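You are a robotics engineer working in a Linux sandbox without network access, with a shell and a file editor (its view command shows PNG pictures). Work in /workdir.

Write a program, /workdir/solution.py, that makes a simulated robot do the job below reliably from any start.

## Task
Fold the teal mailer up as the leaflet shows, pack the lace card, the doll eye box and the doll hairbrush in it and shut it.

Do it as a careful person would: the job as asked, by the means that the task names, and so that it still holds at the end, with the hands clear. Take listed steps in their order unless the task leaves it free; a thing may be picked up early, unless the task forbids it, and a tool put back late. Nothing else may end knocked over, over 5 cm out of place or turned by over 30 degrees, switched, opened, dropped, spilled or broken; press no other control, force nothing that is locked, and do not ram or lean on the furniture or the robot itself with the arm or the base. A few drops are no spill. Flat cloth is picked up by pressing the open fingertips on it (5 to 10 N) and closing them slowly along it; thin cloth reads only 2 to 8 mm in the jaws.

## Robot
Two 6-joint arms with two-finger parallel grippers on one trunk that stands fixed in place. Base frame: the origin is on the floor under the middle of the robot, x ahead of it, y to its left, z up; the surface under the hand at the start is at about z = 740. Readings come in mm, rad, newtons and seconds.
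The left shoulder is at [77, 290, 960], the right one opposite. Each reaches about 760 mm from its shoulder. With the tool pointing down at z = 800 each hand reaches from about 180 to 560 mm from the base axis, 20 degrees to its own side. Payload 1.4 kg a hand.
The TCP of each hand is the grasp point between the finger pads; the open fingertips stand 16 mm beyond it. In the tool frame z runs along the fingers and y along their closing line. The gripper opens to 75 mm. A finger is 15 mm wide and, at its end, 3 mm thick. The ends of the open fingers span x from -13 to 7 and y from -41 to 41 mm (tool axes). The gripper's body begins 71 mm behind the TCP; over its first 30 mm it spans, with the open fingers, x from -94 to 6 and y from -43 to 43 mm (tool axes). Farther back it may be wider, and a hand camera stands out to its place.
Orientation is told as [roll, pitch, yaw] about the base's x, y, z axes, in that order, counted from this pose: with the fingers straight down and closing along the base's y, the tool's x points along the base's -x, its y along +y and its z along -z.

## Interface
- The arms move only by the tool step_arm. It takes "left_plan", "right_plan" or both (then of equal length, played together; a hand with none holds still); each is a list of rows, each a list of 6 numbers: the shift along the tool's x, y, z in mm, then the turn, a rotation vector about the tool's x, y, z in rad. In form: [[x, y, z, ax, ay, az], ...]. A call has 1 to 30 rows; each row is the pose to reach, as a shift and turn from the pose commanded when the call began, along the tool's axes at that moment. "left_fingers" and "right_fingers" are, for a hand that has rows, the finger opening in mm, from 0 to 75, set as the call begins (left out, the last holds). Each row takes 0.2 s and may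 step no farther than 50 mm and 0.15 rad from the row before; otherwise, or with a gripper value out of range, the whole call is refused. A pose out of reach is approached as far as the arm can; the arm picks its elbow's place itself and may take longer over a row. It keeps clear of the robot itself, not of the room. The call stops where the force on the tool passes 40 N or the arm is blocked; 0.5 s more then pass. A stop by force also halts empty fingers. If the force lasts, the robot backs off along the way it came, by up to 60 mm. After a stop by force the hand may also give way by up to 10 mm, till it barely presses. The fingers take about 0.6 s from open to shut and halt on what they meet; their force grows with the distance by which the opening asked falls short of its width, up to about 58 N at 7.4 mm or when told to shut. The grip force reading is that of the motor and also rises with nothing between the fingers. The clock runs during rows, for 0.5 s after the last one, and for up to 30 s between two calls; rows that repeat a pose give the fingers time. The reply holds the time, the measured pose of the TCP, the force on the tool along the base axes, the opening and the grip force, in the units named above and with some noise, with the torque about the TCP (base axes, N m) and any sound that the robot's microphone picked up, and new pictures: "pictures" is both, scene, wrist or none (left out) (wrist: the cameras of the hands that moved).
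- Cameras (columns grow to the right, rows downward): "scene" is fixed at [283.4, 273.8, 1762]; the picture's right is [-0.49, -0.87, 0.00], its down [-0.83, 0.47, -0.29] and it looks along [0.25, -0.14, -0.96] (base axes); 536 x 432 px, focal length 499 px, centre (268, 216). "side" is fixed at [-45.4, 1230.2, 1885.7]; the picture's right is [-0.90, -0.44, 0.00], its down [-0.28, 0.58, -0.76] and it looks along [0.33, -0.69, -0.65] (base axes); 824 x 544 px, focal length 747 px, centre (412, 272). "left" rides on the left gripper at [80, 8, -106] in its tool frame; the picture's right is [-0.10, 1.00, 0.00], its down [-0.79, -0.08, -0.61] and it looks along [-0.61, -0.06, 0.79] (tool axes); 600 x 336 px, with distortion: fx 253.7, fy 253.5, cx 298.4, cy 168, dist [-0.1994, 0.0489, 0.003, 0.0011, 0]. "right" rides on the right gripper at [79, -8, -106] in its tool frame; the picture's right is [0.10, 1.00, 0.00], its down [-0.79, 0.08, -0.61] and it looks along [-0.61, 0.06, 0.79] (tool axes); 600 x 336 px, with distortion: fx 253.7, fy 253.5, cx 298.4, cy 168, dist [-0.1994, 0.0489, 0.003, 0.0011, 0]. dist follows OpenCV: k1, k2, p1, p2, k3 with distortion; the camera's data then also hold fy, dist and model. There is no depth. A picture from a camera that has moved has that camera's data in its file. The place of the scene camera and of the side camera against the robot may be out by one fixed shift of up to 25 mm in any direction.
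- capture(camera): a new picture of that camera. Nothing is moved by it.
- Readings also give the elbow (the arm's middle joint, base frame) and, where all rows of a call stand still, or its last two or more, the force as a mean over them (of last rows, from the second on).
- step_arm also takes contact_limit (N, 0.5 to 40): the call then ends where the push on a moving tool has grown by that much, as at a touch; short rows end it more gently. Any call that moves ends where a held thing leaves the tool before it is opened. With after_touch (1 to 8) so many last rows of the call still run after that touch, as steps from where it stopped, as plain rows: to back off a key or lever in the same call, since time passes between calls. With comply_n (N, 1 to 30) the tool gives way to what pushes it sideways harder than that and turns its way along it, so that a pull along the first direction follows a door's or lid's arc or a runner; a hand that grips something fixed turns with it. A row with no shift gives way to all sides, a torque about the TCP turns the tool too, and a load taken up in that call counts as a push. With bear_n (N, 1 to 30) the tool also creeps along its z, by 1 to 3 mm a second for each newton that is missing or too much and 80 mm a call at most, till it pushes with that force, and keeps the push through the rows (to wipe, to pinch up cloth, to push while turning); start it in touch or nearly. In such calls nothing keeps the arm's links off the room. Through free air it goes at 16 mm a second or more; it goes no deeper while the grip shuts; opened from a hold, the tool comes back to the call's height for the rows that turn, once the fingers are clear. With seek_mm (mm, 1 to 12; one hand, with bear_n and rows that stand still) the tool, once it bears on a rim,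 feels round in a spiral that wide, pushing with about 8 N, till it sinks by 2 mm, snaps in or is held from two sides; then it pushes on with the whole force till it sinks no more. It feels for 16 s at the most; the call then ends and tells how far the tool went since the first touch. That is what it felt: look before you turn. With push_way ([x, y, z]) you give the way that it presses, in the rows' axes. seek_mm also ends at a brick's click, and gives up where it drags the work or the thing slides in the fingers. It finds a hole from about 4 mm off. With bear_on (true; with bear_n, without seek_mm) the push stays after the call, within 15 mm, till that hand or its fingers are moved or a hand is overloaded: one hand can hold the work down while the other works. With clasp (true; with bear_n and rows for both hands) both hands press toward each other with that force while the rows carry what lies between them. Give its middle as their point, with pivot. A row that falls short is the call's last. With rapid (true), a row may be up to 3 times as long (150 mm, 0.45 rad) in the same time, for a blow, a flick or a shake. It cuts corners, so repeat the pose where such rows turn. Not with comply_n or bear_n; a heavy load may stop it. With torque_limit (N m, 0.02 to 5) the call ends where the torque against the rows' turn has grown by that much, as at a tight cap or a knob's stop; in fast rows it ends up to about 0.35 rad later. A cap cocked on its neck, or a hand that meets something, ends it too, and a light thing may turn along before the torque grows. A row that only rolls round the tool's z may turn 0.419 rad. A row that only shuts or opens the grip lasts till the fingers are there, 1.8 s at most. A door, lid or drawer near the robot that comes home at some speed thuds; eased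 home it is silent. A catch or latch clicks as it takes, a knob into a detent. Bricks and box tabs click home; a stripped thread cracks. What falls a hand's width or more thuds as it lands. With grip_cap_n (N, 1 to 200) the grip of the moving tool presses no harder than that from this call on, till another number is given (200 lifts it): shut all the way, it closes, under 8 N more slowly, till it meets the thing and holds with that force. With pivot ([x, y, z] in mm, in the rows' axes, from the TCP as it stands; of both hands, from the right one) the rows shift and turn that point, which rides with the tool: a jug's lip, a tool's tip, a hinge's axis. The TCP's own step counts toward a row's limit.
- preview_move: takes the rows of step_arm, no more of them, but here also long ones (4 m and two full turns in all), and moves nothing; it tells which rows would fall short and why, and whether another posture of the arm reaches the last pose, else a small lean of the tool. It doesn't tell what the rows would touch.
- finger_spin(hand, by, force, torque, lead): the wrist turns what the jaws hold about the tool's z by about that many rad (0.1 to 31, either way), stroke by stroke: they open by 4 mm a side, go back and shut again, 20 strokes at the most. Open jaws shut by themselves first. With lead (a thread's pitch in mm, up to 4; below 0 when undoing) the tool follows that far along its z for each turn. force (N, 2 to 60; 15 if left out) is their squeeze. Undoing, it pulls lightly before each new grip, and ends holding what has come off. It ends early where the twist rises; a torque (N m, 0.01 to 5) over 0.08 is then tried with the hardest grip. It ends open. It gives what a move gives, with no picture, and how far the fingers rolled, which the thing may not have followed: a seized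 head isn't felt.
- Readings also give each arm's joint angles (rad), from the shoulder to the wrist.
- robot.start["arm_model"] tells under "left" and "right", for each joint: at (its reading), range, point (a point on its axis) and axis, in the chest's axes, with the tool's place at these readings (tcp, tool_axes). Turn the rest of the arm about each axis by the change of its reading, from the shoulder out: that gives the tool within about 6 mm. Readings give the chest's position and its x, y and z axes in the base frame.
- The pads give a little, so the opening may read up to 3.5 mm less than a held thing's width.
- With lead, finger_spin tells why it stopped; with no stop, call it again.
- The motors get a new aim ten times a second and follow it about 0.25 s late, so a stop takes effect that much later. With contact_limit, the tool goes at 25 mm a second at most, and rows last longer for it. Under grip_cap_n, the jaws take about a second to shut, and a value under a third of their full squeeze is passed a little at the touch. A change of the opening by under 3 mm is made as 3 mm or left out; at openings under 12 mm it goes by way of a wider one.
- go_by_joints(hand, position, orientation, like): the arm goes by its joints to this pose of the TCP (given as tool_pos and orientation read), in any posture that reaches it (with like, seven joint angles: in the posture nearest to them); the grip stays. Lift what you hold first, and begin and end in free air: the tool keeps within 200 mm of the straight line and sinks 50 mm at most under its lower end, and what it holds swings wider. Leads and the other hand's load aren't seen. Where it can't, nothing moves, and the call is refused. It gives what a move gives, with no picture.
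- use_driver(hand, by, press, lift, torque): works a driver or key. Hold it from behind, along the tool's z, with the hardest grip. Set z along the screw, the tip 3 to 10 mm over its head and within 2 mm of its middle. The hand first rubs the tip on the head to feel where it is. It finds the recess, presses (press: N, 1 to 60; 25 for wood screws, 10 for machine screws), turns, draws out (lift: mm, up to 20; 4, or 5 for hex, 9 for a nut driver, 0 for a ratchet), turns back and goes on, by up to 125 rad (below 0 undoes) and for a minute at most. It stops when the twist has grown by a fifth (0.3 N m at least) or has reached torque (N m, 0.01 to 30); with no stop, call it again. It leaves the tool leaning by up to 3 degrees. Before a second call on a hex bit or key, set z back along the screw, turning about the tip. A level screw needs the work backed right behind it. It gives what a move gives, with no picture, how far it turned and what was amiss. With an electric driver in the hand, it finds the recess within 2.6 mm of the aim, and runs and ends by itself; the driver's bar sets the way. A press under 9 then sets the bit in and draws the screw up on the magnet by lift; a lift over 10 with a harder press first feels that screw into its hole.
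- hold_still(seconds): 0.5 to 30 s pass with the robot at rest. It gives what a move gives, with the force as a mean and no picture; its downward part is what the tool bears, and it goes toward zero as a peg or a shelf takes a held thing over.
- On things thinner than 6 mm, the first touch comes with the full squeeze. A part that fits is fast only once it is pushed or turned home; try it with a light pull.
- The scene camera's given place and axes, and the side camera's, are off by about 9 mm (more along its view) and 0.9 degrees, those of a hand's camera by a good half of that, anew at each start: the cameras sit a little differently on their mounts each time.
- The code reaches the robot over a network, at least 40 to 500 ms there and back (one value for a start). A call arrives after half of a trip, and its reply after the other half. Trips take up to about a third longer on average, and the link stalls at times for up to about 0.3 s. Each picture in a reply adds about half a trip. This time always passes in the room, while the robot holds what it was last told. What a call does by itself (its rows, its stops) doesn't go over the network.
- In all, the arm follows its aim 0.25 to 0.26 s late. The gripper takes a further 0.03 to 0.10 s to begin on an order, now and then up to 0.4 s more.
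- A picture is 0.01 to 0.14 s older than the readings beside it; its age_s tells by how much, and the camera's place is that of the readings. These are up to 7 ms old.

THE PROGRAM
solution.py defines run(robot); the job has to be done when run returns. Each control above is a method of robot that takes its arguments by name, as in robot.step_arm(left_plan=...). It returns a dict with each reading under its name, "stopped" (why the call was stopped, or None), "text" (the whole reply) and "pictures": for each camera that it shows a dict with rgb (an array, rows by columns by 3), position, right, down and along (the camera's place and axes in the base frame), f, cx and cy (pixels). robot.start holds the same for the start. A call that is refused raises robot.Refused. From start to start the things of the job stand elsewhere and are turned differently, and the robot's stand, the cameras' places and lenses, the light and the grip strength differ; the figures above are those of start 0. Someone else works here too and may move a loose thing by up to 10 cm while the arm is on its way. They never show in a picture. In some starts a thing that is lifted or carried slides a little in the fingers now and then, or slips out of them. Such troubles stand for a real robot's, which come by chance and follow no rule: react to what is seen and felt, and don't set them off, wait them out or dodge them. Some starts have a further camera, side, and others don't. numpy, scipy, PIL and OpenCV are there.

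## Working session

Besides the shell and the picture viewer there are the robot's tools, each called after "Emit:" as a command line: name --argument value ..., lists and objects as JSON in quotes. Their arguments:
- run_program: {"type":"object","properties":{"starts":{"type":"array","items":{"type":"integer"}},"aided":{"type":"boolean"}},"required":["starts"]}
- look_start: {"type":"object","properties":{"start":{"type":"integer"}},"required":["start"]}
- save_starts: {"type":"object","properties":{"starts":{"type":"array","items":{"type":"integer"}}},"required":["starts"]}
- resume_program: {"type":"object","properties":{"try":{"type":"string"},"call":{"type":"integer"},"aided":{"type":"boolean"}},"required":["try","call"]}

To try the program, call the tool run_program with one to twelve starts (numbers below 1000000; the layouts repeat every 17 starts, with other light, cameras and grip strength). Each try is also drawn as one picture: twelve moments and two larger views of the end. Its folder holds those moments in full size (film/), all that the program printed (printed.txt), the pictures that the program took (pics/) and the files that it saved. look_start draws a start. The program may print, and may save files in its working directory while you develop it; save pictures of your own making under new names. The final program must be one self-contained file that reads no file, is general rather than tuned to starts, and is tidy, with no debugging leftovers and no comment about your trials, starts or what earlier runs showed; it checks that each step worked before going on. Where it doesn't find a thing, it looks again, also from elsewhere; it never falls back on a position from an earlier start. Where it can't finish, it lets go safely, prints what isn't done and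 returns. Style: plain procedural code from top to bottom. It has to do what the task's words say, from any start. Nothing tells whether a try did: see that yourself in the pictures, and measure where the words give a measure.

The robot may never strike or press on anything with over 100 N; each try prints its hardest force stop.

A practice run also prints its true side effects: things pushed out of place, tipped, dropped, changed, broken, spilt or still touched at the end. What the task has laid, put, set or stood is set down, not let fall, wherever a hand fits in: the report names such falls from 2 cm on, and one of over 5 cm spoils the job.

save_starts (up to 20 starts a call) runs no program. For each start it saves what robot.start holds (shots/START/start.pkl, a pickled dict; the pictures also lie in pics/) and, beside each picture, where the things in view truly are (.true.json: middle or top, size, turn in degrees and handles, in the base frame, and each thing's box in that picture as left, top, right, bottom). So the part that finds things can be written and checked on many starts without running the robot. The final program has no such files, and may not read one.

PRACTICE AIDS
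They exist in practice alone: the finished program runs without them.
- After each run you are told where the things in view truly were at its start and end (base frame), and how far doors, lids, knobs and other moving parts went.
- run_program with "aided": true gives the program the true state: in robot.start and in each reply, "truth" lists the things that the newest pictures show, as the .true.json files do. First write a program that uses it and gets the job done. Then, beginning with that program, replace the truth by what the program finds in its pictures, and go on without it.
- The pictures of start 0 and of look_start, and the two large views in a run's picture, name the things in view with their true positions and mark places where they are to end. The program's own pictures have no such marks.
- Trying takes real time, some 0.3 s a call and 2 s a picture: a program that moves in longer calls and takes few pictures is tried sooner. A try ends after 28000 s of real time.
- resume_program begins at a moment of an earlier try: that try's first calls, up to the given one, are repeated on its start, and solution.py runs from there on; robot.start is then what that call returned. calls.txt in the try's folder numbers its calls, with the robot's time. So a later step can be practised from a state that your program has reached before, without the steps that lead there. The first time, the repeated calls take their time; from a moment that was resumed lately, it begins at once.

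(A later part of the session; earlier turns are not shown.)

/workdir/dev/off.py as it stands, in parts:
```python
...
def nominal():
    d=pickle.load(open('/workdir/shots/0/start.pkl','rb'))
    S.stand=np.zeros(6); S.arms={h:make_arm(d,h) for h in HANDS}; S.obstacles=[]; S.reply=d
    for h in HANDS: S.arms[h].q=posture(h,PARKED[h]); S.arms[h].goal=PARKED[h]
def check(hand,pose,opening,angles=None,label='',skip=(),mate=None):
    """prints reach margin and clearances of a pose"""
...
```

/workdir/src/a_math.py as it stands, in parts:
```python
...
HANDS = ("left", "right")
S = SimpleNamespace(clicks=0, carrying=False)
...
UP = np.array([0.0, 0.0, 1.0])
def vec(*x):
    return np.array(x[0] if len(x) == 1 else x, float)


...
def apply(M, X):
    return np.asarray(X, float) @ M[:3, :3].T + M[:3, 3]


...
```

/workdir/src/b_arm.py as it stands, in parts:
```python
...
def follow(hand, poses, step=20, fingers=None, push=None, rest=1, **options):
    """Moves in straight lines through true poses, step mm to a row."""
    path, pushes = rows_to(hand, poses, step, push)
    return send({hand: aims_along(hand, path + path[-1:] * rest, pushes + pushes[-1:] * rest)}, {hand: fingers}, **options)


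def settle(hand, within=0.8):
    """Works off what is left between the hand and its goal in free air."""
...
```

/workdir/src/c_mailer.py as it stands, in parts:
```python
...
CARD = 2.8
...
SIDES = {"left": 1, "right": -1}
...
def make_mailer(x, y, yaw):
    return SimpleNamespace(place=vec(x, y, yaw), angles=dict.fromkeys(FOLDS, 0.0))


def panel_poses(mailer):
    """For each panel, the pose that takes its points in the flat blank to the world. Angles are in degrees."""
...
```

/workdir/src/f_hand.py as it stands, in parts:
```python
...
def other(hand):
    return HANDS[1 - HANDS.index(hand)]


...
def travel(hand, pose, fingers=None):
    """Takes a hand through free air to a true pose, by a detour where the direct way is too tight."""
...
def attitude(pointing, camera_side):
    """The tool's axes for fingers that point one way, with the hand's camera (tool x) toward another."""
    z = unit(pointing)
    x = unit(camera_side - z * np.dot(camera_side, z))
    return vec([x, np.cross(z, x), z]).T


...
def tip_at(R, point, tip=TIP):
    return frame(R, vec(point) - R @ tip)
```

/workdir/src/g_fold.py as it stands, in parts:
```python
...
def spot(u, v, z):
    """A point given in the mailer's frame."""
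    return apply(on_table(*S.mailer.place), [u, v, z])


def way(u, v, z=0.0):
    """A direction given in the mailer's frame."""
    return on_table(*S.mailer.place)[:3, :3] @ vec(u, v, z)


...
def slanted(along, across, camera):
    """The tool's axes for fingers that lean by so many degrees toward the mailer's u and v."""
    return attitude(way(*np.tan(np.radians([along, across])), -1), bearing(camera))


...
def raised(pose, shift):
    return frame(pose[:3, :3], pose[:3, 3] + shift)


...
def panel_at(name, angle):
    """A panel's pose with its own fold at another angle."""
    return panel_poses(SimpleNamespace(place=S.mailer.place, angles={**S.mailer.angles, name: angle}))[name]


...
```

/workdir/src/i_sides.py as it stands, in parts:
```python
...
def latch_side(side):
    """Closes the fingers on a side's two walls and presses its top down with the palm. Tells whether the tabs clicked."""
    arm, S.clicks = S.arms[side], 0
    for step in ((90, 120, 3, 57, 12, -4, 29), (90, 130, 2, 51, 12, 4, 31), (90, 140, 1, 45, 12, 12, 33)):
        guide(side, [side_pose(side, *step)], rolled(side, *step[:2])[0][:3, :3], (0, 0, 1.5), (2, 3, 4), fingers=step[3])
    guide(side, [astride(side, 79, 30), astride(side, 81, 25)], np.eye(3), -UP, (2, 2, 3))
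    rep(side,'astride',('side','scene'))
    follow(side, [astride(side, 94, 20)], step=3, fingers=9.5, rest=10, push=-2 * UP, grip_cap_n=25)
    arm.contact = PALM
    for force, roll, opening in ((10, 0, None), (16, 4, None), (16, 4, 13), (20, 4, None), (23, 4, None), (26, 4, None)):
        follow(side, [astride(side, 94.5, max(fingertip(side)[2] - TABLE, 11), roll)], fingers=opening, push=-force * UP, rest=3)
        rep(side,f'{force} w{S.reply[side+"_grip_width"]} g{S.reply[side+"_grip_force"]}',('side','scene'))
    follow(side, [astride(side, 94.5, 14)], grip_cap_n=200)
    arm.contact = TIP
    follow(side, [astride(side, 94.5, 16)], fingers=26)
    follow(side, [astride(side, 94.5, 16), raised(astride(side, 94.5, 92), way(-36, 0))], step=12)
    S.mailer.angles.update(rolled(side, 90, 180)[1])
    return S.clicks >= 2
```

```bash
cd /workdir
python3 - <<'EOF'
p='/workdir/src/i_sides.py'; s=open(p).read()
s=s.replace('''(20, 4, None), (23, 4, None), (26, 4, None)):
''','''(20, 4, None), (22, 4, None), (26, 4, None)):
        if force > 22 and S.clicks >= 2:
            break
''')
open(p,'w').write(s)
EOF
cat > src/k_lid.py <<'EOF'
# ---------------------------------------------------------------- the lid

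def wall_grip(hand):
    return tip_at(slanted(38, 0, 180), spot(-27, 94.5 * SIDES[hand], 57))


def hold_side(hand):
    """Takes hold of the hand's own side wall near the front and presses the mailer down by it."""
    pose = wall_grip(hand)
    travel(hand, raised(pose, way(-20, 0, 40)), 34)
    follow(hand, [pose], step=8)
    settle(hand)
    follow(hand, [pose], fingers=0, rest=6, grip_cap_n=30)
    follow(hand, [pose], push=-8 * UP)
    return 5 < S.reply[hand + "_grip_width"] < 13


def leave_side(hand):
    pose = wall_grip(hand)
    follow(hand, [pose])
    follow(hand, [pose], fingers=34, rest=2, grip_cap_n=200)
    follow(hand, [raised(pose, way(-22, 0, 45))], step=10)


def tuck_grip(angle, back=0.0, slant=20):
    """The pose of the right hand on the tuck's right end, or so far back from it."""
    pointing = vec(-np.sin(np.radians(slant)), np.cos(np.radians(slant)), 0)
    return panel_at("tuck", angle) @ tip_at(attitude(pointing, vec(-1, 0, 0)), vec(287, -57, CARD / 2) - back * pointing)


def wing_pose(side, angle, margin):
    """The pose and opening of a hand with its front fingertip on a wing and the other so far behind the lid."""
    s = SIDES[side]
    point = apply(panel_at(f"{side} wing", angle), (200, 137 * s, -1.7))
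    back = panel_poses(S.mailer)["lid"]
    R = attitude(back[:3, :3] @ vec(-0.5, -0.87 * s, 0), back[:3, 0])
    opening = np.clip((point - back[:3, 3]) @ back[:3, 2] - 1.7 + margin, 10, 75)
    return tip_at(R, point - back[:3, 2] * (opening / 2 + 1.7)), opening
EOF
cat > tmp/d21.py <<'EOF'
exec(open('/workdir/dev/off.py').read())
nominal(); S.mailer=make_mailer(392,100,0); print(np.degrees(S.arms['left'].limits).T)
A=S.mailer.angles; A.update(front=88,back=88)
for s in SIDES: A.update({f'{s} {k}':90 for k in('front ear','back ear','outer','top','inner')})
A['left wing']=21
for h in HANDS: check(h,wall_grip(h),10,label='hold '+h,skip=[f'{h} {k}' for k in('front ear','back ear','outer','top','inner')])
check('left',wall_grip('left'),10,label='hold')
for sl in (0,20,40,60):
  for cam in (-1,1):
    for a in (0,65,130):
        pointing=vec(-np.sin(np.radians(sl)),np.cos(np.radians(sl)),0)
        pose=panel_at('tuck',a)@tip_at(attitude(pointing,vec(cam,0,0)),vec(287,-57,CARD/2))
        check('right',pose,4,{'tuck':a},label=f'sl {sl} cam {cam} a {a}',skip=['tuck'])
A['tuck']=65
for side in ('right','left'):
    check(other(side),wall_grip(other(side)),10,label='hold',skip=[f'{other(side)} {k}' for k in('front ear','back ear','outer','top','inner')])
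    for a,m in ((-20,99),(0,99),(45,99),(90,25),(130,8),(165,0)):
        p,o=wing_pose(side,a,m); check(side,p,o,{side+' wing':a},label=f'{side} wing {a} o {o:.0f}')
    A[side+' wing']=88
EOF
python3 tmp/d21.py
```

```text
[[-148.  -88.    2.  -88.    2. -118.]
 [ 173.  118.  175.   88.  178.  118.]]
hold left q [ 25   6 148 -10 105  20] lim 27 table 74 plat 43 mate 466 front 9 left wing 55 
hold right q [ 53  29 111  13 120  47] lim 58 table 74 plat 43 mate 88 front 9 lid 68 ymin -57
hold q [ 25   6 148 -10 105  20] lim 27 table 74 plat 43 mate 88 left inner 1 left outer 1 
sl 0 cam -1 a 0 q [ 22  34 110 -56  22   2] lim 19 table 116 plat 233 mate 139 right wing 14 lid 25 ymin -204
sl 0 cam -1 a 65 q [ 26  32 129 -73  26 -63] lim 15 table 145 plat 152 mate 119 lid 24 right wing 26 ymin -209
sl 0 cam -1 a 130 UNREACHABLE [433.9  27.  912.3] [ 0. 10.  0.]
sl 0 cam 1 a 0 UNREACHABLE [461.4  27.  967.5] [ 0. 10.  0.]
sl 0 cam 1 a 65 q [ 21  48 109 -69  21 117] lim 1 table 128 plat 200 mate 119 right wing -5 lid 7 ymin -204
sl 0 cam 1 a 130 q [ 22  46 109 -68  22  52] lim 19 table 95 plat 191 mate 120 right wing -8 lid 0 ymin -204
sl 20 cam -1 a 0 q [ 25  29  90  11  31 -35] lim 28 table 165 plat 251 mate 141 lid 36 right wing 36 ymin -174
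sl 20 cam -1 a 65 q [ 34  19 136 -55  52 -71] lim 32 table 168 plat 135 mate 118 lid 35 right wing 36 ymin -191
sl 20 cam -1 a 130 UNREACHABLE [429.6  27.7 908.9] [2.7 9.4 2.1]
sl 20 cam 1 a 0 UNREACHABLE [461.6  28.2 972.9] [-0.1  9.4 -3.4]
sl 20 cam 1 a 65 q [ 24  33 124 -56  43 106] lim 12 table 146 plat 173 mate 117 right wing 5 lid 19 ymin -210
sl 20 cam 1 a 130 UNREACHABLE [428.6  28.2 908.1] [2.7 9.4 2.1]
sl 40 cam -1 a 0 q [ 30  37  63  49  47 -48] lim 38 table 219 plat 235 mate 140 lid 46 right wing 49 ymin -134
sl 40 cam -1 a 65 q [ 44  13 135 -42  82 -71] lim 40 table 192 plat 136 mate 90 lid 45 right wing 47 ymin -156
sl 40 cam -1 a 130 UNREACHABLE [425.7  30.3 905.8] [5.1 7.7 4. ]
sl 40 cam 1 a 0 UNREACHABLE [461.7  31.2 977.6] [-0.2  7.7 -6.4]
sl 40 cam 1 a 65 q [ 31  21 133 -48  69 104] lim 13 table 166 plat 148 mate 115 right wing 31 lid 32 ymin -198
sl 40 cam 1 a 130 UNREACHABLE [424.9  31.2 905.2] [5.1 7.7 4. ]
sl 60 cam -1 a 0 UNREACHABLE [461.8  34.4 980.3] [-0.3  5.  -8.7]
sl 60 cam -1 a 65 q [ 54  15 125 -28 109 -67] lim 49 table 206 plat 148 mate 51 lid 53 right wing 54 ymin -120
sl 60 cam -1 a 130 UNREACHABLE [422.7  34.4 903.5] [6.8 5.  5.3]
sl 60 cam 1 a 0 UNREACHABLE [461.9  35.6 981. ] [-0.3  5.  -8.7]
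sl 60 cam 1 a 65 q [ 41  13 134 -36  97 107] lim 10 table 186 plat 144 mate 65 lid 44 right wing 47 ymin -167
sl 60 cam 1 a 130 UNREACHABLE [422.2  35.6 903.1] [6.8 5.  5.3]
hold q [ 25   6 148 -10 105  20] lim 27 table 74 plat 43 mate 65 front 9 tuck 34 
right wing -20 o 75 q [ 11  51  81  31  31 111] lim 6 table 96 plat 217 mate 211 right wing 7 lid 68 ymin -254
right wing 0 o 75 q [ 11  47  87  28  31 111] lim 7 table 96 plat 223 mate 207 right wing 7 back 70 ymin -258
right wing 45 o 75 q [ 13  41 100  18  32 116] lim 2 table 97 plat 234 mate 182 right wing 14 tuck 63 ymin -247
right wing 90 o 75 UNREACHABLE [447.7  -3.6 888.8] [-0.2  8.7 -5. ]
right wing 130 o 48 UNREACHABLE [444.   29.2 888.9] [-0.2  8.7 -5. ]
right wing 165 o 16 UNREACHABLE [452.2  47.  888.6] [-0.2  8.7 -5. ]
hold q [ 53  29 111  13 120  47] lim 58 table 74 plat 43 mate 88 right wing 8 front 9 ymin -57
left wing -20 o 75 q [-14  65  53  85  33  64] lim 3 table 96 plat 190 mate 211 left wing 7 lid 68 
left wing 0 o 75 q [-15  61  62  82  33  63] lim 6 table 96 plat 197 mate 207 left wing 7 back 70 
left wing 45 o 75 q [-14  52  79  73  33  63] lim 15 table 98 plat 214 mate 182 left wing 14 tuck 63 
left wing 90 o 75 q [-10  45  91  61  31  70] lim 26 table 98 plat 227 mate 144 left wing 22 lid 35 
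left wing 130 o 48 q [-5 42 97 52 30 79] lim 28 table 99 plat 233 mate 118 lid 7 left wing 8 
left wing 165 o 16 q [-3 42 96 47 30 84] lim 27 table 99 plat 233 mate 115 lid 0 left wing 0 
```

```bash
cd /workdir && ls src dev && wc -l src/*.py && cat src/a_math.py src/b_arm.py
```

```text
dev:
bot.py
cr.py
e1.py
e10.py
e11.py
e12.py
e13.py
e14.py
e15.py
e2.py
e3.py
e4.py
e5.py
e6.py
e7.py
e8.py
e9.py
fit0.py
fit1.py
fit2.py
harness.py
kin.py
lg.py
off.py
show.py
util.py

src:
a_math.py
b_arm.py
c_mailer.py
d_vision.py
d_vision2.py
e_start.py
f_hand.py
g_fold.py
h_walls.py
i_sides.py
k_lid.py
   87 src/a_math.py
  242 src/b_arm.py
   89 src/c_mailer.py
  219 src/d_vision.py
   33 src/d_vision2.py
   56 src/e_start.py
  160 src/f_hand.py
  148 src/g_fold.py
   66 src/h_walls.py
  129 src/i_sides.py
   38 src/k_lid.py
 1267 total
"""Folds a roll-end mailer with two arms, packs three things in it and shuts it.

Lengths are in mm and poses are 4 x 4 matrices in the world frame, in which the table top is z = TABLE.
"""
import re
from types import SimpleNamespace

import cv2
import numpy as np
from scipy.ndimage import map_coordinates
from scipy.sparse.csgraph import dijkstra
from scipy.spatial.distance import cdist
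from scipy.spatial.transform import Rotation

TABLE = 740.0
HANDS = ("left", "right")
S = SimpleNamespace(clicks=0, carrying=False)


class Trouble(Exception):
    """A step has failed for good."""


# ---------------------------------------------------------------- geometry

DOWN = np.diag([-1.0, 1.0, -1.0])
UP = np.array([0.0, 0.0, 1.0])


def vec(*x):
    return np.array(x[0] if len(x) == 1 else x, float)


def unit(v):
    v = np.asarray(v, float)
    return v / (np.linalg.norm(v, axis=-1, keepdims=True) + 1e-12)


def turn(rotvec):
    return cv2.Rodrigues(np.asarray(rotvec, float))[0]


def rotvec_of(R):
    return Rotation.from_matrix(R).as_rotvec()


def frame(R, p):
    M = np.eye(4)
    M[:3, :3], M[:3, 3] = R, p
    return M


def inverse(M):
    return frame(M[:3, :3].T, -M[:3, :3].T @ M[:3, 3])


def apply(M, X):
    return np.asarray(X, float) @ M[:3, :3].T + M[:3, 3]


def nudge(x):
    """The pose of a shift x[:3] and a turn x[3:6]."""
    return frame(turn(x[3:6]), x[:3])


def twist_of(M):
    return np.r_[M[:3, 3], rotvec_of(M[:3, :3])]


def on_table(x, y, yaw, z=TABLE):
    return frame(turn([0, 0, yaw]), [x, y, z])


def squared_up(R):
    u, _, v = np.linalg.svd(R)
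    return u @ v


def wrap(angle, period=2 * np.pi):
    return (angle + period / 2) % period - period / 2


def jacobian(f, x, steps):
    r = f(x)
    return r, np.stack([(f(x + np.eye(len(x))[i] * s) - r) / s for i, s in enumerate(steps)], 1)


# ---------------------------------------------------------------- the arms' model

JOINTS = [0, 1, 3, 4, 5, 6]
CHEST = vec(0, 0, 960)
TIP = vec(-0.7, 0, 16)
STIFFNESS = vec(80, 80, 80, 10, 10, 10)
FRICTION = vec(4, 14.5, 11, 9, 7, 8) / 1000
# What is estimated for an arm, as (expected, spread): joint offsets, flex under weight (rad per N m),
# backlash, the place of its base and the place of its camera on the mount.
ARM_GUESS = np.r_[np.zeros(6), vec(0, 0.75, 2.5, 9, 9, 0) / 1000, vec(3, 1.2, 1, 0.8, 1.6, 0.7) / 1000, np.zeros(12)]
ARM_SPREAD = np.r_[vec(10, 15, 15, 20, 25, 45) / 1000, vec(0.01, 0.5, 1, 3, 5, 0.01) / 1000, np.full(6, 0.001),
                   [1, 1, 1, 0.002, 0.002, 0.002], [4, 4, 8, 0.007, 0.007, 0.007]]


def read_pose(reply, hand):
    return frame(Rotation.from_euler("xyz", reply[hand + "_orientation"]).as_matrix() @ DOWN, reply[hand + "_tool_pos"])


def camera_pose(picture):
    return frame(squared_up(vec([picture["right"], picture["down"], picture["along"]]).T), picture["position"])


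def make_arm(start, hand):
    model = start["arm_model"][hand]
    arm = SimpleNamespace(
        at=vec(model["at"])[JOINTS], limits=vec(model["range"])[JOINTS], axes=unit(vec(model["axis"])[JOINTS]),
        points=vec(model["point"])[JOINTS] + CHEST, home=frame(squared_up(vec(model["tool_axes"]).T), model["tcp"] + CHEST),
        mount=inverse(read_pose(start, hand)) @ camera_pose(start["pictures"][hand]),
        errors=ARM_GUESS.copy(), commanded=read_pose(start, hand), opening=start[hand + "_grip_width"])
    arm.q, arm.aim, arm.way, arm.push = arm.at.copy(), arm.at.copy(), np.zeros(6), np.zeros(3)
    arm.extra, arm.contact = np.zeros(3), TIP
    return arm


def forward(arm, q):
    """The TCP's pose as the motors read it, with each joint's axis and a point on it."""
    M, axes, points = np.eye(4), np.zeros((6, 3)), np.zeros((6, 3))
    for i in range(6):
        axes[i], points[i] = M[:3, :3] @ arm.axes[i], M[:3, :3] @ arm.points[i] + M[:3, 3]
        R = turn(arm.axes[i] * (q[i] - arm.at[i]))
        M = M @ frame(R, arm.points[i] - R @ arm.points[i])
    return M @ arm.home, axes, points


def solve_joints(arm, goal, q):
    """Joint angles near q for a pose as the motors read it, and how far they miss it."""
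    weights, q = vec(1, 1, 1, 200, 200, 200), np.array(q)
    for _ in range(60):
        M, axes, points = forward(arm, q)
        miss = np.r_[goal[:3, 3] - M[:3, 3], rotvec_of(goal[:3, :3] @ M[:3, :3].T)] * weights
        if np.linalg.norm(miss) < 0.02:
            break
        Jm = np.vstack([np.cross(axes, M[:3, 3] - points).T, axes.T]) * weights[:, None]
        step = np.linalg.solve(Jm.T @ Jm + 20 * np.eye(6), Jm.T @ miss)
        q = np.clip(q + step * min(1, 0.4 / (abs(step).max() + 1e-12)), *arm.limits.T)
    return q, np.linalg.norm(miss)


def weight_torques(arm, q):
    M, axes, points = forward(arm, q)
    links = [(1.47, 2, points[1:3].mean(0)), (0.98, 3, points[2:4].mean(0)), (0.47, 4, points[3:5].mean(0)),
             (0.4, 5, points[5]), (0.7, 6, apply(M, [-44, 0, -90]))]
    lever = np.stack([axes[:, 1], -axes[:, 0], np.zeros(6)], 1)
    torques = np.zeros(6)
    for mass, n, middle in links:
        torques[:n] += 9.81e-3 * mass * ((middle - points[:n]) * lever[:n]).sum(1)
    return torques


def base_pose(arm, errors, stand):
    foot = frame(np.eye(3), arm.points[0])
    chest = frame(np.eye(3), CHEST)
    return chest @ nudge(stand) @ inverse(chest) @ foot @ nudge(errors[18:24]) @ inverse(foot)


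def link_angles(errors, q, way, torques):
    return q + errors[:6] + errors[6:12] * torques - errors[12:18] * way


def true_pose(hand):
    """Where the TCP really is, by the last readings."""
    arm = S.arms[hand]
    q = link_angles(arm.errors, arm.q, arm.way, weight_torques(arm, arm.q))
    return base_pose(arm, arm.errors, S.stand) @ forward(arm, q)[0]


def true_mount(arm):
    return arm.mount @ nudge(arm.errors[24:30])


def motor_angles(hand, goal, near):
    """The motor angles, backlash aside, that bring the TCP to a true pose, and how far they miss it."""
    arm = S.arms[hand]
    q, miss = solve_joints(arm, inverse(base_pose(arm, arm.errors, S.stand)) @ goal, near + arm.errors[:6])
    q = q - arm.errors[:6] - arm.errors[6:12] * weight_torques(arm, q)
    return q, miss + 200 * np.abs(q - np.clip(q, *arm.limits.T)).sum()


# ---------------------------------------------------------------- moving

def call(name, **arguments):
    """Runs a control of the robot and keeps its readings."""
    reply = getattr(S.robot, name)(**arguments)
    if "left_tool_pos" in reply:
        S.reply = reply
        S.clicks += reply["text"].count("click")
        for hand, arm in S.arms.items():
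            arm.q = solve_joints(arm, read_pose(reply, hand), vec(reply[hand + "_joint angles"])[JOINTS])[0]
            arm.way = np.clip((arm.aim - arm.q) / (0.5 * FRICTION), -1, 1)
    return reply


def between(A, B, step, angle=0.1):
    """Even poses from A (left out) to B."""
    w, d = rotvec_of(B[:3, :3] @ A[:3, :3].T), B[:3, 3] - A[:3, 3]
    n = int(max(1, np.ceil(np.linalg.norm(d) / step), np.ceil(np.linalg.norm(w) / angle)))
    return [frame(turn(w * i / n) @ A[:3, :3], A[:3, 3] + d * i / n) for i in range(1, n + 1)]


def send(aims, fingers=None, **options):
    """Plays lists of motor aims, one list a hand, in as many calls as they need.

    Card that comes free between the fingers ends a call; unless a thing is being carried, the rest is then played on.
    """
    rows = {hand: [] for hand in aims}
    for i in range(max(len(a) for a in aims.values())):
        legs = {hand: (rows[hand][-1] if i else (S.arms[hand].commanded, None), a[min(i, len(a) - 1)]) for hand, a in aims.items()}
        legs = {hand: (last[0], forward(S.arms[hand], aim)[0], aim) for hand, (last, aim) in legs.items()}
        n = max(len(between(A, B, 48, 0.145)) for A, B, _ in legs.values())
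        for hand, (A, B, aim) in legs.items():
            w, d = rotvec_of(B[:3, :3] @ A[:3, :3].T), B[:3, 3] - A[:3, 3]
            rows[hand] += [(frame(turn(w * k / n) @ A[:3, :3], A[:3, 3] + d * k / n), aim) for k in range(1, n + 1)]
    for first in range(0, len(next(iter(rows.values()))), 30):
        arguments = dict(options)
        for hand in aims:
            arm, part = S.arms[hand], rows[hand][first:first + 30]
            arguments[hand + "_plan"] = [twist_of(inverse(arm.commanded) @ pose).tolist() for pose, _ in part]
            arm.commanded, arm.aim = part[-1][0], solve_joints(arm, *part[-1])[0]
            if fingers and fingers.get(hand) is not None:
                arguments[hand + "_fingers"] = arm.opening = float(fingers[hand])
        reply = call("step_arm", **arguments)
        if reply["stopped"]:
            done = first + int((re.findall(r"row (\d+)", reply["stopped"]) or [1])[0]) - 1
            rest = {hand: [aim for _, aim in rows[hand][done:]] if hand in aims else [arm.aim] for hand, arm in S.arms.items()}
            for hand, arm in S.arms.items():
                arm.commanded, arm.aim = read_pose(reply, hand), arm.q.copy()
            if "left the tool" in reply["stopped"] and not S.carrying:
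                return send(rest, fingers, **options)
            break
        for hand in aims:
            if f"{hand} hand out of reach" in reply["text"]:
                jump(hand, true_pose(hand))
                raise Trouble(f"the {hand} arm was held back")
    return reply


def aims_along(hand, path, pushes):
    """Motor aims that lead the TCP through true poses in spite of friction and backlash, exerting these forces."""
    arm = S.arms[hand]
    lash = arm.errors[12:18]
    before, way, aims = arm.q - lash * arm.way, arm.way.copy(), []
    for pose, force in zip(path, pushes):
        q, miss = motor_angles(hand, pose, before)
        if miss > 3:
            raise Trouble(f"the {hand} hand cannot reach {pose[:3, 3].round()}")
        way = np.clip(way + (q - before) / 0.0012, -1, 1)
        M, axes, points = forward(arm, q)
        torques = np.cross(axes, apply(M, arm.contact) - points) @ force / 1000
        aims.append(np.clip(q + way * (FRICTION + lash) + torques / STIFFNESS, *arm.limits.T))
        before = q
    arm.goal, arm.push = path[-1], pushes[-1]
    return aims


def rows_to(hand, poses, step, push):
    """Poses and forces, row by row, of straight lines through poses; push (N) is one force for all or one for each."""
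    arm, path, pushes = S.arms[hand], [], []
    last, last_force = arm.goal, arm.push
    for pose, force in zip(poses, np.broadcast_to(np.zeros(3) if push is None else push, (len(poses), 3))):
        leg = between(last, pose, step, min(0.13, 0.03 + step / 200))
        leg += [pose] * (int(np.linalg.norm(force - last_force) / 2) - len(leg))
        path += leg
        pushes += list(np.linspace(last_force, force, len(leg) + 1)[1:])
        last, last_force = pose, force
    return path, pushes


def follow(hand, poses, step=20, fingers=None, push=None, rest=1, **options):
    """Moves in straight lines through true poses, step mm to a row."""
    path, pushes = rows_to(hand, poses, step, push)
    return send({hand: aims_along(hand, path + path[-1:] * rest, pushes + pushes[-1:] * rest)}, {hand: fingers}, **options)


def settle(hand, within=0.8):
    """Works off what is left between the hand and its goal in free air."""
    arm = S.arms[hand]
    for _ in range(4):
        if np.linalg.norm(true_pose(hand)[:3, 3] - arm.goal[:3, 3]) < within:
            break
        short = motor_angles(hand, arm.goal, arm.q)[0] - (arm.q - arm.errors[12:18] * arm.way)
        pushing = np.sign(short) * (arm.aim - arm.q) > 0.5 * FRICTION
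        aim = np.where(pushing, arm.aim + short, arm.q + short + 0.85 * np.sign(short) * FRICTION)
        send({hand: [np.where(abs(short) > 0.001, aim, arm.aim)] * 2})


def jump(hand, pose):
    """Goes to a true pose by the joints, which also makes the commanded pose known."""
    arm = S.arms[hand]
    q = motor_angles(hand, pose, arm.q)[0]
    arm.commanded, arm.aim, arm.goal = forward(arm, q)[0], q, pose
    angles = Rotation.from_matrix(arm.commanded[:3, :3] @ DOWN).as_euler("xyz")
    return call("go_by_joints", hand=hand, position=arm.commanded[:3, 3].tolist(), orientation=angles.tolist(),
                like=np.insert(q, 2, 0).tolist())




def felt(hand):
    """The force (N) that the fingertips exert, from how far the joints trail their aims."""
    arm = S.arms[hand]
    M, axes, points = forward(arm, arm.q)
    levers = np.cross(axes, apply(M, TIP) - points) / 1000 / (STIFFNESS * FRICTION)[:, None]
    return np.linalg.lstsq(levers, (arm.aim - arm.q) / FRICTION, rcond=None)[0]


def fingertip(hand):
    return apply(true_pose(hand), TIP)


def guide(hand, poses, axes, pushes, most, step=8, fingers=None):
    """Leads the fingertips through poses against a load, pushing harder where they trail.

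    The pushes expected and the most that is added to them (N) are given along each pose's own axes.
    """
    arm, count = S.arms[hand], len(poses)
    for pose, R, push in zip(poses, np.broadcast_to(axes, (count, 3, 3)), np.broadcast_to(pushes, (count, 3))):
        follow(hand, [pose], step=step, fingers=fingers, push=R @ (push + arm.extra), rest=0)
        M, joints, points = forward(arm, arm.q)
        levers = np.cross(joints, apply(M, TIP) - points)
        give = levers.T @ (levers / STIFFNESS[:, None]) / 1000
        more = 0.7 * np.linalg.solve(give + 1.5 * np.eye(3), apply(pose, TIP) - fingertip(hand))
        arm.extra = np.clip(arm.extra + R.T @ more, -vec(most), most)
```

```bash
cd /workdir && cat src/c_mailer.py src/e_start.py src/f_hand.py
```

```text
# ---------------------------------------------------------------- the mailer's model
# The mailer's frame lies on the table under the middle of its floor: u runs to the lid, v to the left.

CARD = 2.8
HALF_DEPTH, HALF_WIDTH, WALL = 61.5, 98.0, 73.0
SIDES = {"left": 1, "right": -1}


def make_panels():
    """Each panel as it lies in the flat blank: its parent, a point on its crease, its way from there, its outline."""
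    def both(half):
        return half + [(u, -v) for u, v in half[::-1]]

    ear = [(62.8, 94.5), (131.7, 94.5), (129.5, 127), (115.8, 151.5), (68, 151.5), (63.5, 149)]
    rows = [("floor", None, (0, 0), (1, 0), both([(-61.5, 98), (61.5, 98)])),
            ("front", "floor", (-61.5, 0), (-1, 0), both([(-61.5, 94.5), (-133.8, 94.5), (-133.8, 11), (-127, 8), (-123, 2)])),
            ("back", "floor", (61.5, 0), (1, 0), both([(61.5, 94.5), (134.5, 94.5)])),
            ("lid", "back", (134.5, 0), (1, 0), both([(134.5, 87), (253, 87)])),
            ("tuck", "lid", (253, 0), (1, 0), both([(253, 81.8), (300.4, 81.6), (312.5, 76.1), (318.8, 64.2)]))]
    sided = [("front ear", "front", 94.5, [(-u, v) for u, v in ear]), ("back ear", "back", 94.5, ear),
             ("wing", "lid", 87, [(135.5, 87), (246, 87), (223.7, 149.9), (186.8, 149.9), (169.8, 138.1), (153.1, 123.1), (142, 107.4)]),
             ("outer", "floor", 98, [(-62.3, 98), (62.3, 98), (62.3, 171), (-62.3, 171)]),
             ("top", "{} outer", 171, [(-58.5, 171), (58.5, 171), (58.2, 178), (-58.2, 178)]),
             ("inner", "{} top", 178, [(-58.2, 178), (58.2, 178), (55.2, 248.2), (-55.2, 248.2)])]
    for side, s in SIDES.items():
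        rows += [(f"{side} {name}", parent.format(side), (0, s * crease), (0, s), [(u, s * v) for u, v in outline])
                 for name, parent, crease, outline in sided]
    panels = {}
    for name, parent, crease, way, outline in rows:
        outline = vec(outline)
        if cv2.contourArea(outline.astype(np.float32), True) < 0:
            outline = outline[::-1]
        panels[name] = SimpleNamespace(parent=parent, crease=vec(*crease, CARD / 2), axis=np.cross([*way, 0], UP), outline=outline)
    return panels


PANELS = make_panels()
FOLDS = list(PANELS)[1:]


def make_mailer(x, y, yaw):
    return SimpleNamespace(place=vec(x, y, yaw), angles=dict.fromkeys(FOLDS, 0.0))


def panel_poses(mailer):
    """For each panel, the pose that takes its points in the flat blank to the world. Angles are in degrees."""
    poses = {"floor": on_table(*mailer.place)}
    for name in FOLDS:
        panel = PANELS[name]
        R = turn(panel.axis * np.radians(mailer.angles[name]))
        poses[name] = poses[panel.parent] @ frame(R, panel.crease - R @ panel.crease)
    return poses


def inside(outline, points):
    a, b = outline, np.roll(outline, -1, 0)
    x, y = points[:, :1], points[:, 1:2]
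    crossing = (a[:, 1] > y) != (b[:, 1] > y)
    return (crossing & (x < a[:, 0] + (y - a[:, 1]) * (b[:, 0] - a[:, 0]) / (b[:, 1] - a[:, 1] + 1e-12))).sum(1) % 2 == 1


def make_rims():
    """Points along the panels' outlines: (panel's number, place, outward normal)."""
    rows = []
    for number, panel in enumerate(PANELS.values()):
        for a, b in zip(panel.outline, np.roll(panel.outline, -1, 0)):
            length, (du, dv) = np.linalg.norm(b - a), unit(b - a)
            if length > 10:
                rows += [(number, *(a + (b - a) * t / length), 0, dv, -du, 0) for t in np.linspace(3, length - 3, int(length / 5))]
    rows = vec(rows)
    return rows[:, 0].astype(int), rows[:, 1:4], rows[:, 4:7]


RIM_PANEL, RIM_POINT, RIM_NORMAL = make_rims()


def ray_hits(poses, eye, points):
    """For rays from the eye through the points: the share of the way at which each meets each panel (else inf)."""
    shares = np.full((len(points), len(PANELS)), np.inf)
    for number, (name, panel) in enumerate(PANELS.items()):
        back = inverse(poses[name])
        e, p = apply(back, eye), apply(back, points)
        face = CARD if e[2] > CARD / 2 else 0.0
        share = (e[2] - face) / (e[2] - p[:, 2] + 1e-12)
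        hit = (share > 0) & inside(panel.outline, e + share[:, None] * (p - e))
        shares[hit, number] = share[hit]
    return shares


# ---------------------------------------------------------------- getting ready

PARKED = {hand: frame(turn([0, 0, 0.5 * s]) @ DOWN, [230, 430 * s, 1020]) for hand, s in SIDES.items()}


def begin(robot):
    S.robot, S.reply, S.stand = robot, robot.start, np.zeros(6)
    S.arms = {hand: make_arm(robot.start, hand) for hand in HANDS}
    S.fixed_cameras, S.sightings, S.stays, S.obstacles = {}, [], [], []
    for hand in HANDS:
        here = read_pose(robot.start, hand)
        jump(hand, frame(here[:3, :3], [*here[:2, 3], max(here[2, 3], 1000)]))
        follow(hand, [PARKED[hand]], step=45)


def viewpoints(hand, count, seed):
    """Varied poses of a hand from which its camera sees much of the blank, in a short order."""
    arm, random, chosen = S.arms[hand], np.random.default_rng(seed), []
    middle = apply(on_table(*S.mailer.place), [40, 0, 0])
    for _ in range(300 * count):
        place = middle + random.uniform((-130, -200, 70), (60, 200, 190))
        heading = np.arctan2(*(place - arm.points[0])[1::-1])
        R = turn([0, 0, heading + random.uniform(-1.6, 1.6)]) @ turn([*random.uniform(-0.6, 0.6, 2), 0]) @ DOWN
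        pose = frame(R, place)
        eye, sight = apply(pose, [80, 0, -106]), R @ vec(-0.4, 0, 0.9)
        if sight[2] > -0.65 or np.linalg.norm(eye + sight * (TABLE - eye[2]) / sight[2] - middle) > 110:
            continue
        if min(eye[0], place[0]) < 210 or place[0] > 560:
            continue
        q, miss = motor_angles(hand, pose, arm.q)
        if miss < 0.5 and min((q - arm.limits[:, 0]).min(), (arm.limits[:, 1] - q).min()) > 0.15:
            chosen.append((q, pose))
        if len(chosen) == count:
            break
    return sorted(chosen, key=lambda c: c[0][5])


def swing(hand, q, fingers=None):
    """Moves by the joints to these motor angles."""
    arm = S.arms[hand]
    n = int(np.ceil(max(abs(q - arm.q) / vec(0.08, 0.08, 0.08, 0.12, 0.12, 0.14)))) + 1
    send({hand: [arm.q + (q - arm.q) * min(i / n, 1) for i in range(1, n + 3)]}, {hand: fingers})
    arm.goal = true_pose(hand)


def learn_arm(hand, count, seed=0):
    """Looks at the flat blank from many poses and calibrates the arm by it."""
    for number, (q, _) in enumerate(viewpoints(hand, count, seed)):
        swing(hand, q, fingers=75 * (number % 2))
        call("hold_still", seconds=0.5)
        known = sum(s.hand == hand for s in S.sightings)
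        if add_sighting(take_view(hand), wide=known < 4) and known in (0, 1, 3):
            calibrate()
    return calibrate()


# ---------------------------------------------------------------- keeping clear

def make_hand_balls():
    """Balls that fill the hand (tool frame): middle, radius and the sign with which each follows the opening."""
    balls = []
    for z, back, thick in ((14, -7.5, 3.3), (6, -10, 4), (-4, -17, 5), (-15, -27, 7), (-28, -39, 11), (-44, -55, 19), (-62, -90, 20)):
        for x in np.linspace(back + thick / 2, 8 - thick / 2, 2 + int((8 - back) / max(thick, 9))):
            balls += [(x, s * thick / 2, z, thick / 2, s) for s in (-1, 1)]
    balls += [(x, y, -86, 16, 0) for x in np.linspace(-80, -8, 4) for y in np.linspace(-31, 31, 4)]
    balls += [(-44, 0, z, 32, 0) for z in (-115, -140, -166)] + [(-82, 0, -112, 16, 0)]
    balls += [(x, 0, z, 8, 0) for x, z in ((0, -120), (20, -119), (40, -118), (60, -117))] + [(88, 0, -113, 22, 0)]
    return vec(balls)


HAND_BALLS = make_hand_balls()
FINGERTIP = HAND_BALLS[:, 2] > -10
PLATFORM = (vec(-300, -430, 815), vec(150, 430, 892))


def make_panel_sides():
    """For each panel, the lines (normal, distance) around it."""
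    sides = np.zeros((len(PANELS), 8, 3))
    for number, panel in enumerate(PANELS.values()):
        hull = cv2.convexHull(panel.outline.astype(np.float32))[:, 0].astype(float)
        normals = unit(np.roll(hull, -1, 0) - hull)[:, ::-1] * (1, -1)
        sides[number] = np.c_[normals, (normals * hull).sum(1)][np.arange(8) % len(hull)]
    return sides


PANEL_SIDES = make_panel_sides()


def arm_balls(hand, q, opening):
    """The middles and radii of balls that fill a hand and its arm at these motor angles."""
    arm = S.arms[hand]
    M, axes, points = forward(arm, link_angles(arm.errors, q, 0, weight_torques(arm, q)))
    middles = apply(M, HAND_BALLS[:, :3] + np.outer(HAND_BALLS[:, 4], (0, opening / 2, 0)))
    along = unit(points[3] - points[2])
    over = np.cross(along, axes[2])
    bend = points[2] + 60 * (0.97 * over + 0.24 * along) * np.sign(np.dot(over, points[2] - points[1]) + 1e-9)
    links = [(points[4] + 25 * axes[4], 38), (points[3], 38), ((points[3] + points[4]) / 2, 36), (points[2], 50)]
    links += [(bend + t * (points[3] - bend), 36) for t in np.linspace(0, 0.8, 5)]
    links += [(points[1] + t * (points[2] - points[1]), 45) for t in (0.3, 0.55, 0.8)]
    middles = np.vstack([middles, [p for p, _ in links]])
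    return apply(base_pose(arm, arm.errors, S.stand), middles), np.r_[HAND_BALLS[:, 3], [r for _, r in links]]


def panel_gaps(poses, middles, radii):
    """The gap between each panel and each ball."""
    local = np.einsum("pji,pnj->pni", poses[:, :3, :3], middles - poses[:, None, :3, 3])
    beside = (np.einsum("pki,pni->pnk", PANEL_SIDES[..., :2], local[..., :2]) - PANEL_SIDES[:, None, :, 2]).max(2)
    return np.hypot(np.maximum(beside, 0), np.maximum(abs(local[..., 2] - CARD / 2) - CARD / 2, 0)) - radii


def box_gaps(box, middles, radii):
    return np.linalg.norm(middles - np.clip(middles, *box), axis=1) - radii


def guarded_balls(hand, aim):
    """Balls along an arm's commanded pose, as large as the robot keeps clear of its other arm."""
    M, _, points = forward(S.arms[hand], aim)
    middles = np.vstack([np.linspace(points[2], points[3], 7), np.linspace(points[3], points[4], 3)[1:],
                         np.linspace(points[5], apply(M, [-44, 0, -100]), 2)])
    return middles, np.r_[[66] * 7, [48] * 4]


def balls_gap(a, b):
    return (cdist(a[0], b[0]) - a[1][:, None] - b[1]).min()


def other(hand):
    return HANDS[1 - HANDS.index(hand)]


def surroundings(hand):
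    """A function that tells how much room a hand and its arm have at given motor angles and opening."""
    poses, mate = vec(list(panel_poses(S.mailer).values())), S.arms[other(hand)]
    mate_balls, mate_guard = arm_balls(other(hand), mate.q, mate.opening), guarded_balls(other(hand), mate.aim)

    def room(q, opening):
        middles, radii = arm_balls(hand, q, opening)
        gaps = [(middles[:, 2] - TABLE - radii).min(), panel_gaps(poses, middles, radii).min(),
                balls_gap((middles, radii), mate_balls) - 10, balls_gap(guarded_balls(hand, q), mate_guard) + 10,
                box_gaps(PLATFORM, middles[:-3], radii[:-3]).min() - 15]
        return min(gaps + [box_gaps(box, middles, radii).min() for box in S.obstacles])
    return room


def joint_line(a, b):
    count = int(np.ceil(max(abs(b - a) / vec(0.07, 0.07, 0.08, 0.12, 0.12, 0.14)))) + 1
    return list(np.linspace(a, b, count + 1)[1:])


def posture(hand, pose):
    """The motor angles for a true pose, or None where it is out of reach."""
    arm = S.arms[hand]
    heading = arm.axes[0, 2] * np.arctan2(*(apply(pose, [-44, 0, -166]) - arm.points[0])[1::-1])
    for seed in (arm.q, *[vec(heading, 0.5, 1.6, 0.6, 1.57, roll) for roll in (0, 1.5, -1.5)]):
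        q, miss = motor_angles(hand, pose, seed)
        if miss < 1:
            return q
    return None


def travel(hand, pose, fingers=None):
    """Takes a hand through free air to a true pose, by a detour where the direct way is too tight."""
    arm, room, random = S.arms[hand], surroundings(hand), np.random.default_rng(0)
    opening, end = arm.opening if fingers is None else fingers, posture(hand, pose)
    if end is None:
        raise Trouble(f"the {hand} hand cannot reach {pose[:3, 3].round()}")
    widest, ends = max(opening, arm.opening), [(arm.q, true_pose(hand)), (end, pose)]
    slack = [(q, room(q, widest)) for q, _ in ends]

    def is_clear(a, b):
        return all(room(q, widest) > min([22] + [gap - 2 + 25 * abs(q - e).max() for e, gap in slack]) for q in joint_line(a, b))

    def stop_near(q, at):
        shift = random.normal(0, 40, 3) + (UP - at[:3, 2]) * random.uniform(0, 120)
        return motor_angles(hand, frame(at[:3, :3], at[:3, 3] + shift), q)[0]

    stops, links = [arm.q, end], np.zeros((2, 2))
    links[0, 1] = is_clear(arm.q, end) * (1e-3 + np.linalg.norm(end - arm.q))
    for attempt in range(150):
        lengths, previous = dijkstra(links, directed=False, indices=0, return_predecessors=True)
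        if np.isfinite(lengths[1]):
            break
        stop = stop_near(*ends[attempt % 2])
        if attempt % 5 == 4:
            stop = stop + (motor_angles(hand, PARKED[hand], arm.q)[0] - stop) * random.uniform(0.3, 1, 6)
        if room(stop, widest) > 22:
            links = np.pad(links, (0, 1))
            for i in np.argsort([np.linalg.norm(s - stop) for s in stops])[:6].tolist() + [0, 1]:
                links[i, -1] = links[i, -1] or is_clear(stops[i], stop) * np.linalg.norm(stops[i] - stop)
            stops.append(stop)
    else:
        raise Trouble(f"the {hand} hand finds no free way to {pose[:3, 3].round()}")
    aims, at = [], 1
    while at:
        aims, at = joint_line(stops[previous[at]], stops[at]) + aims, previous[at]
    way = np.sign(end - ([arm.q] + aims)[-2])
    arm.goal, arm.push, arm.extra = pose, np.zeros(3), np.zeros(3)
    return send({hand: aims + [end + way * (FRICTION + arm.errors[12:18])] * 2}, {hand: fingers})


# ---------------------------------------------------------------- placing the fingertips

def attitude(pointing, camera_side):
    """The tool's axes for fingers that point one way, with the hand's camera (tool x) toward another."""
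    z = unit(pointing)
    x = unit(camera_side - z * np.dot(camera_side, z))
    return vec([x, np.cross(z, x), z]).T


def leaning(way, degrees):
    """Pointing down, and by so many degrees along a level way."""
    return unit(way) * np.sin(np.radians(degrees)) - UP * np.cos(np.radians(degrees))


def tip_at(R, point, tip=TIP):
    return frame(R, vec(point) - R @ tip)
```

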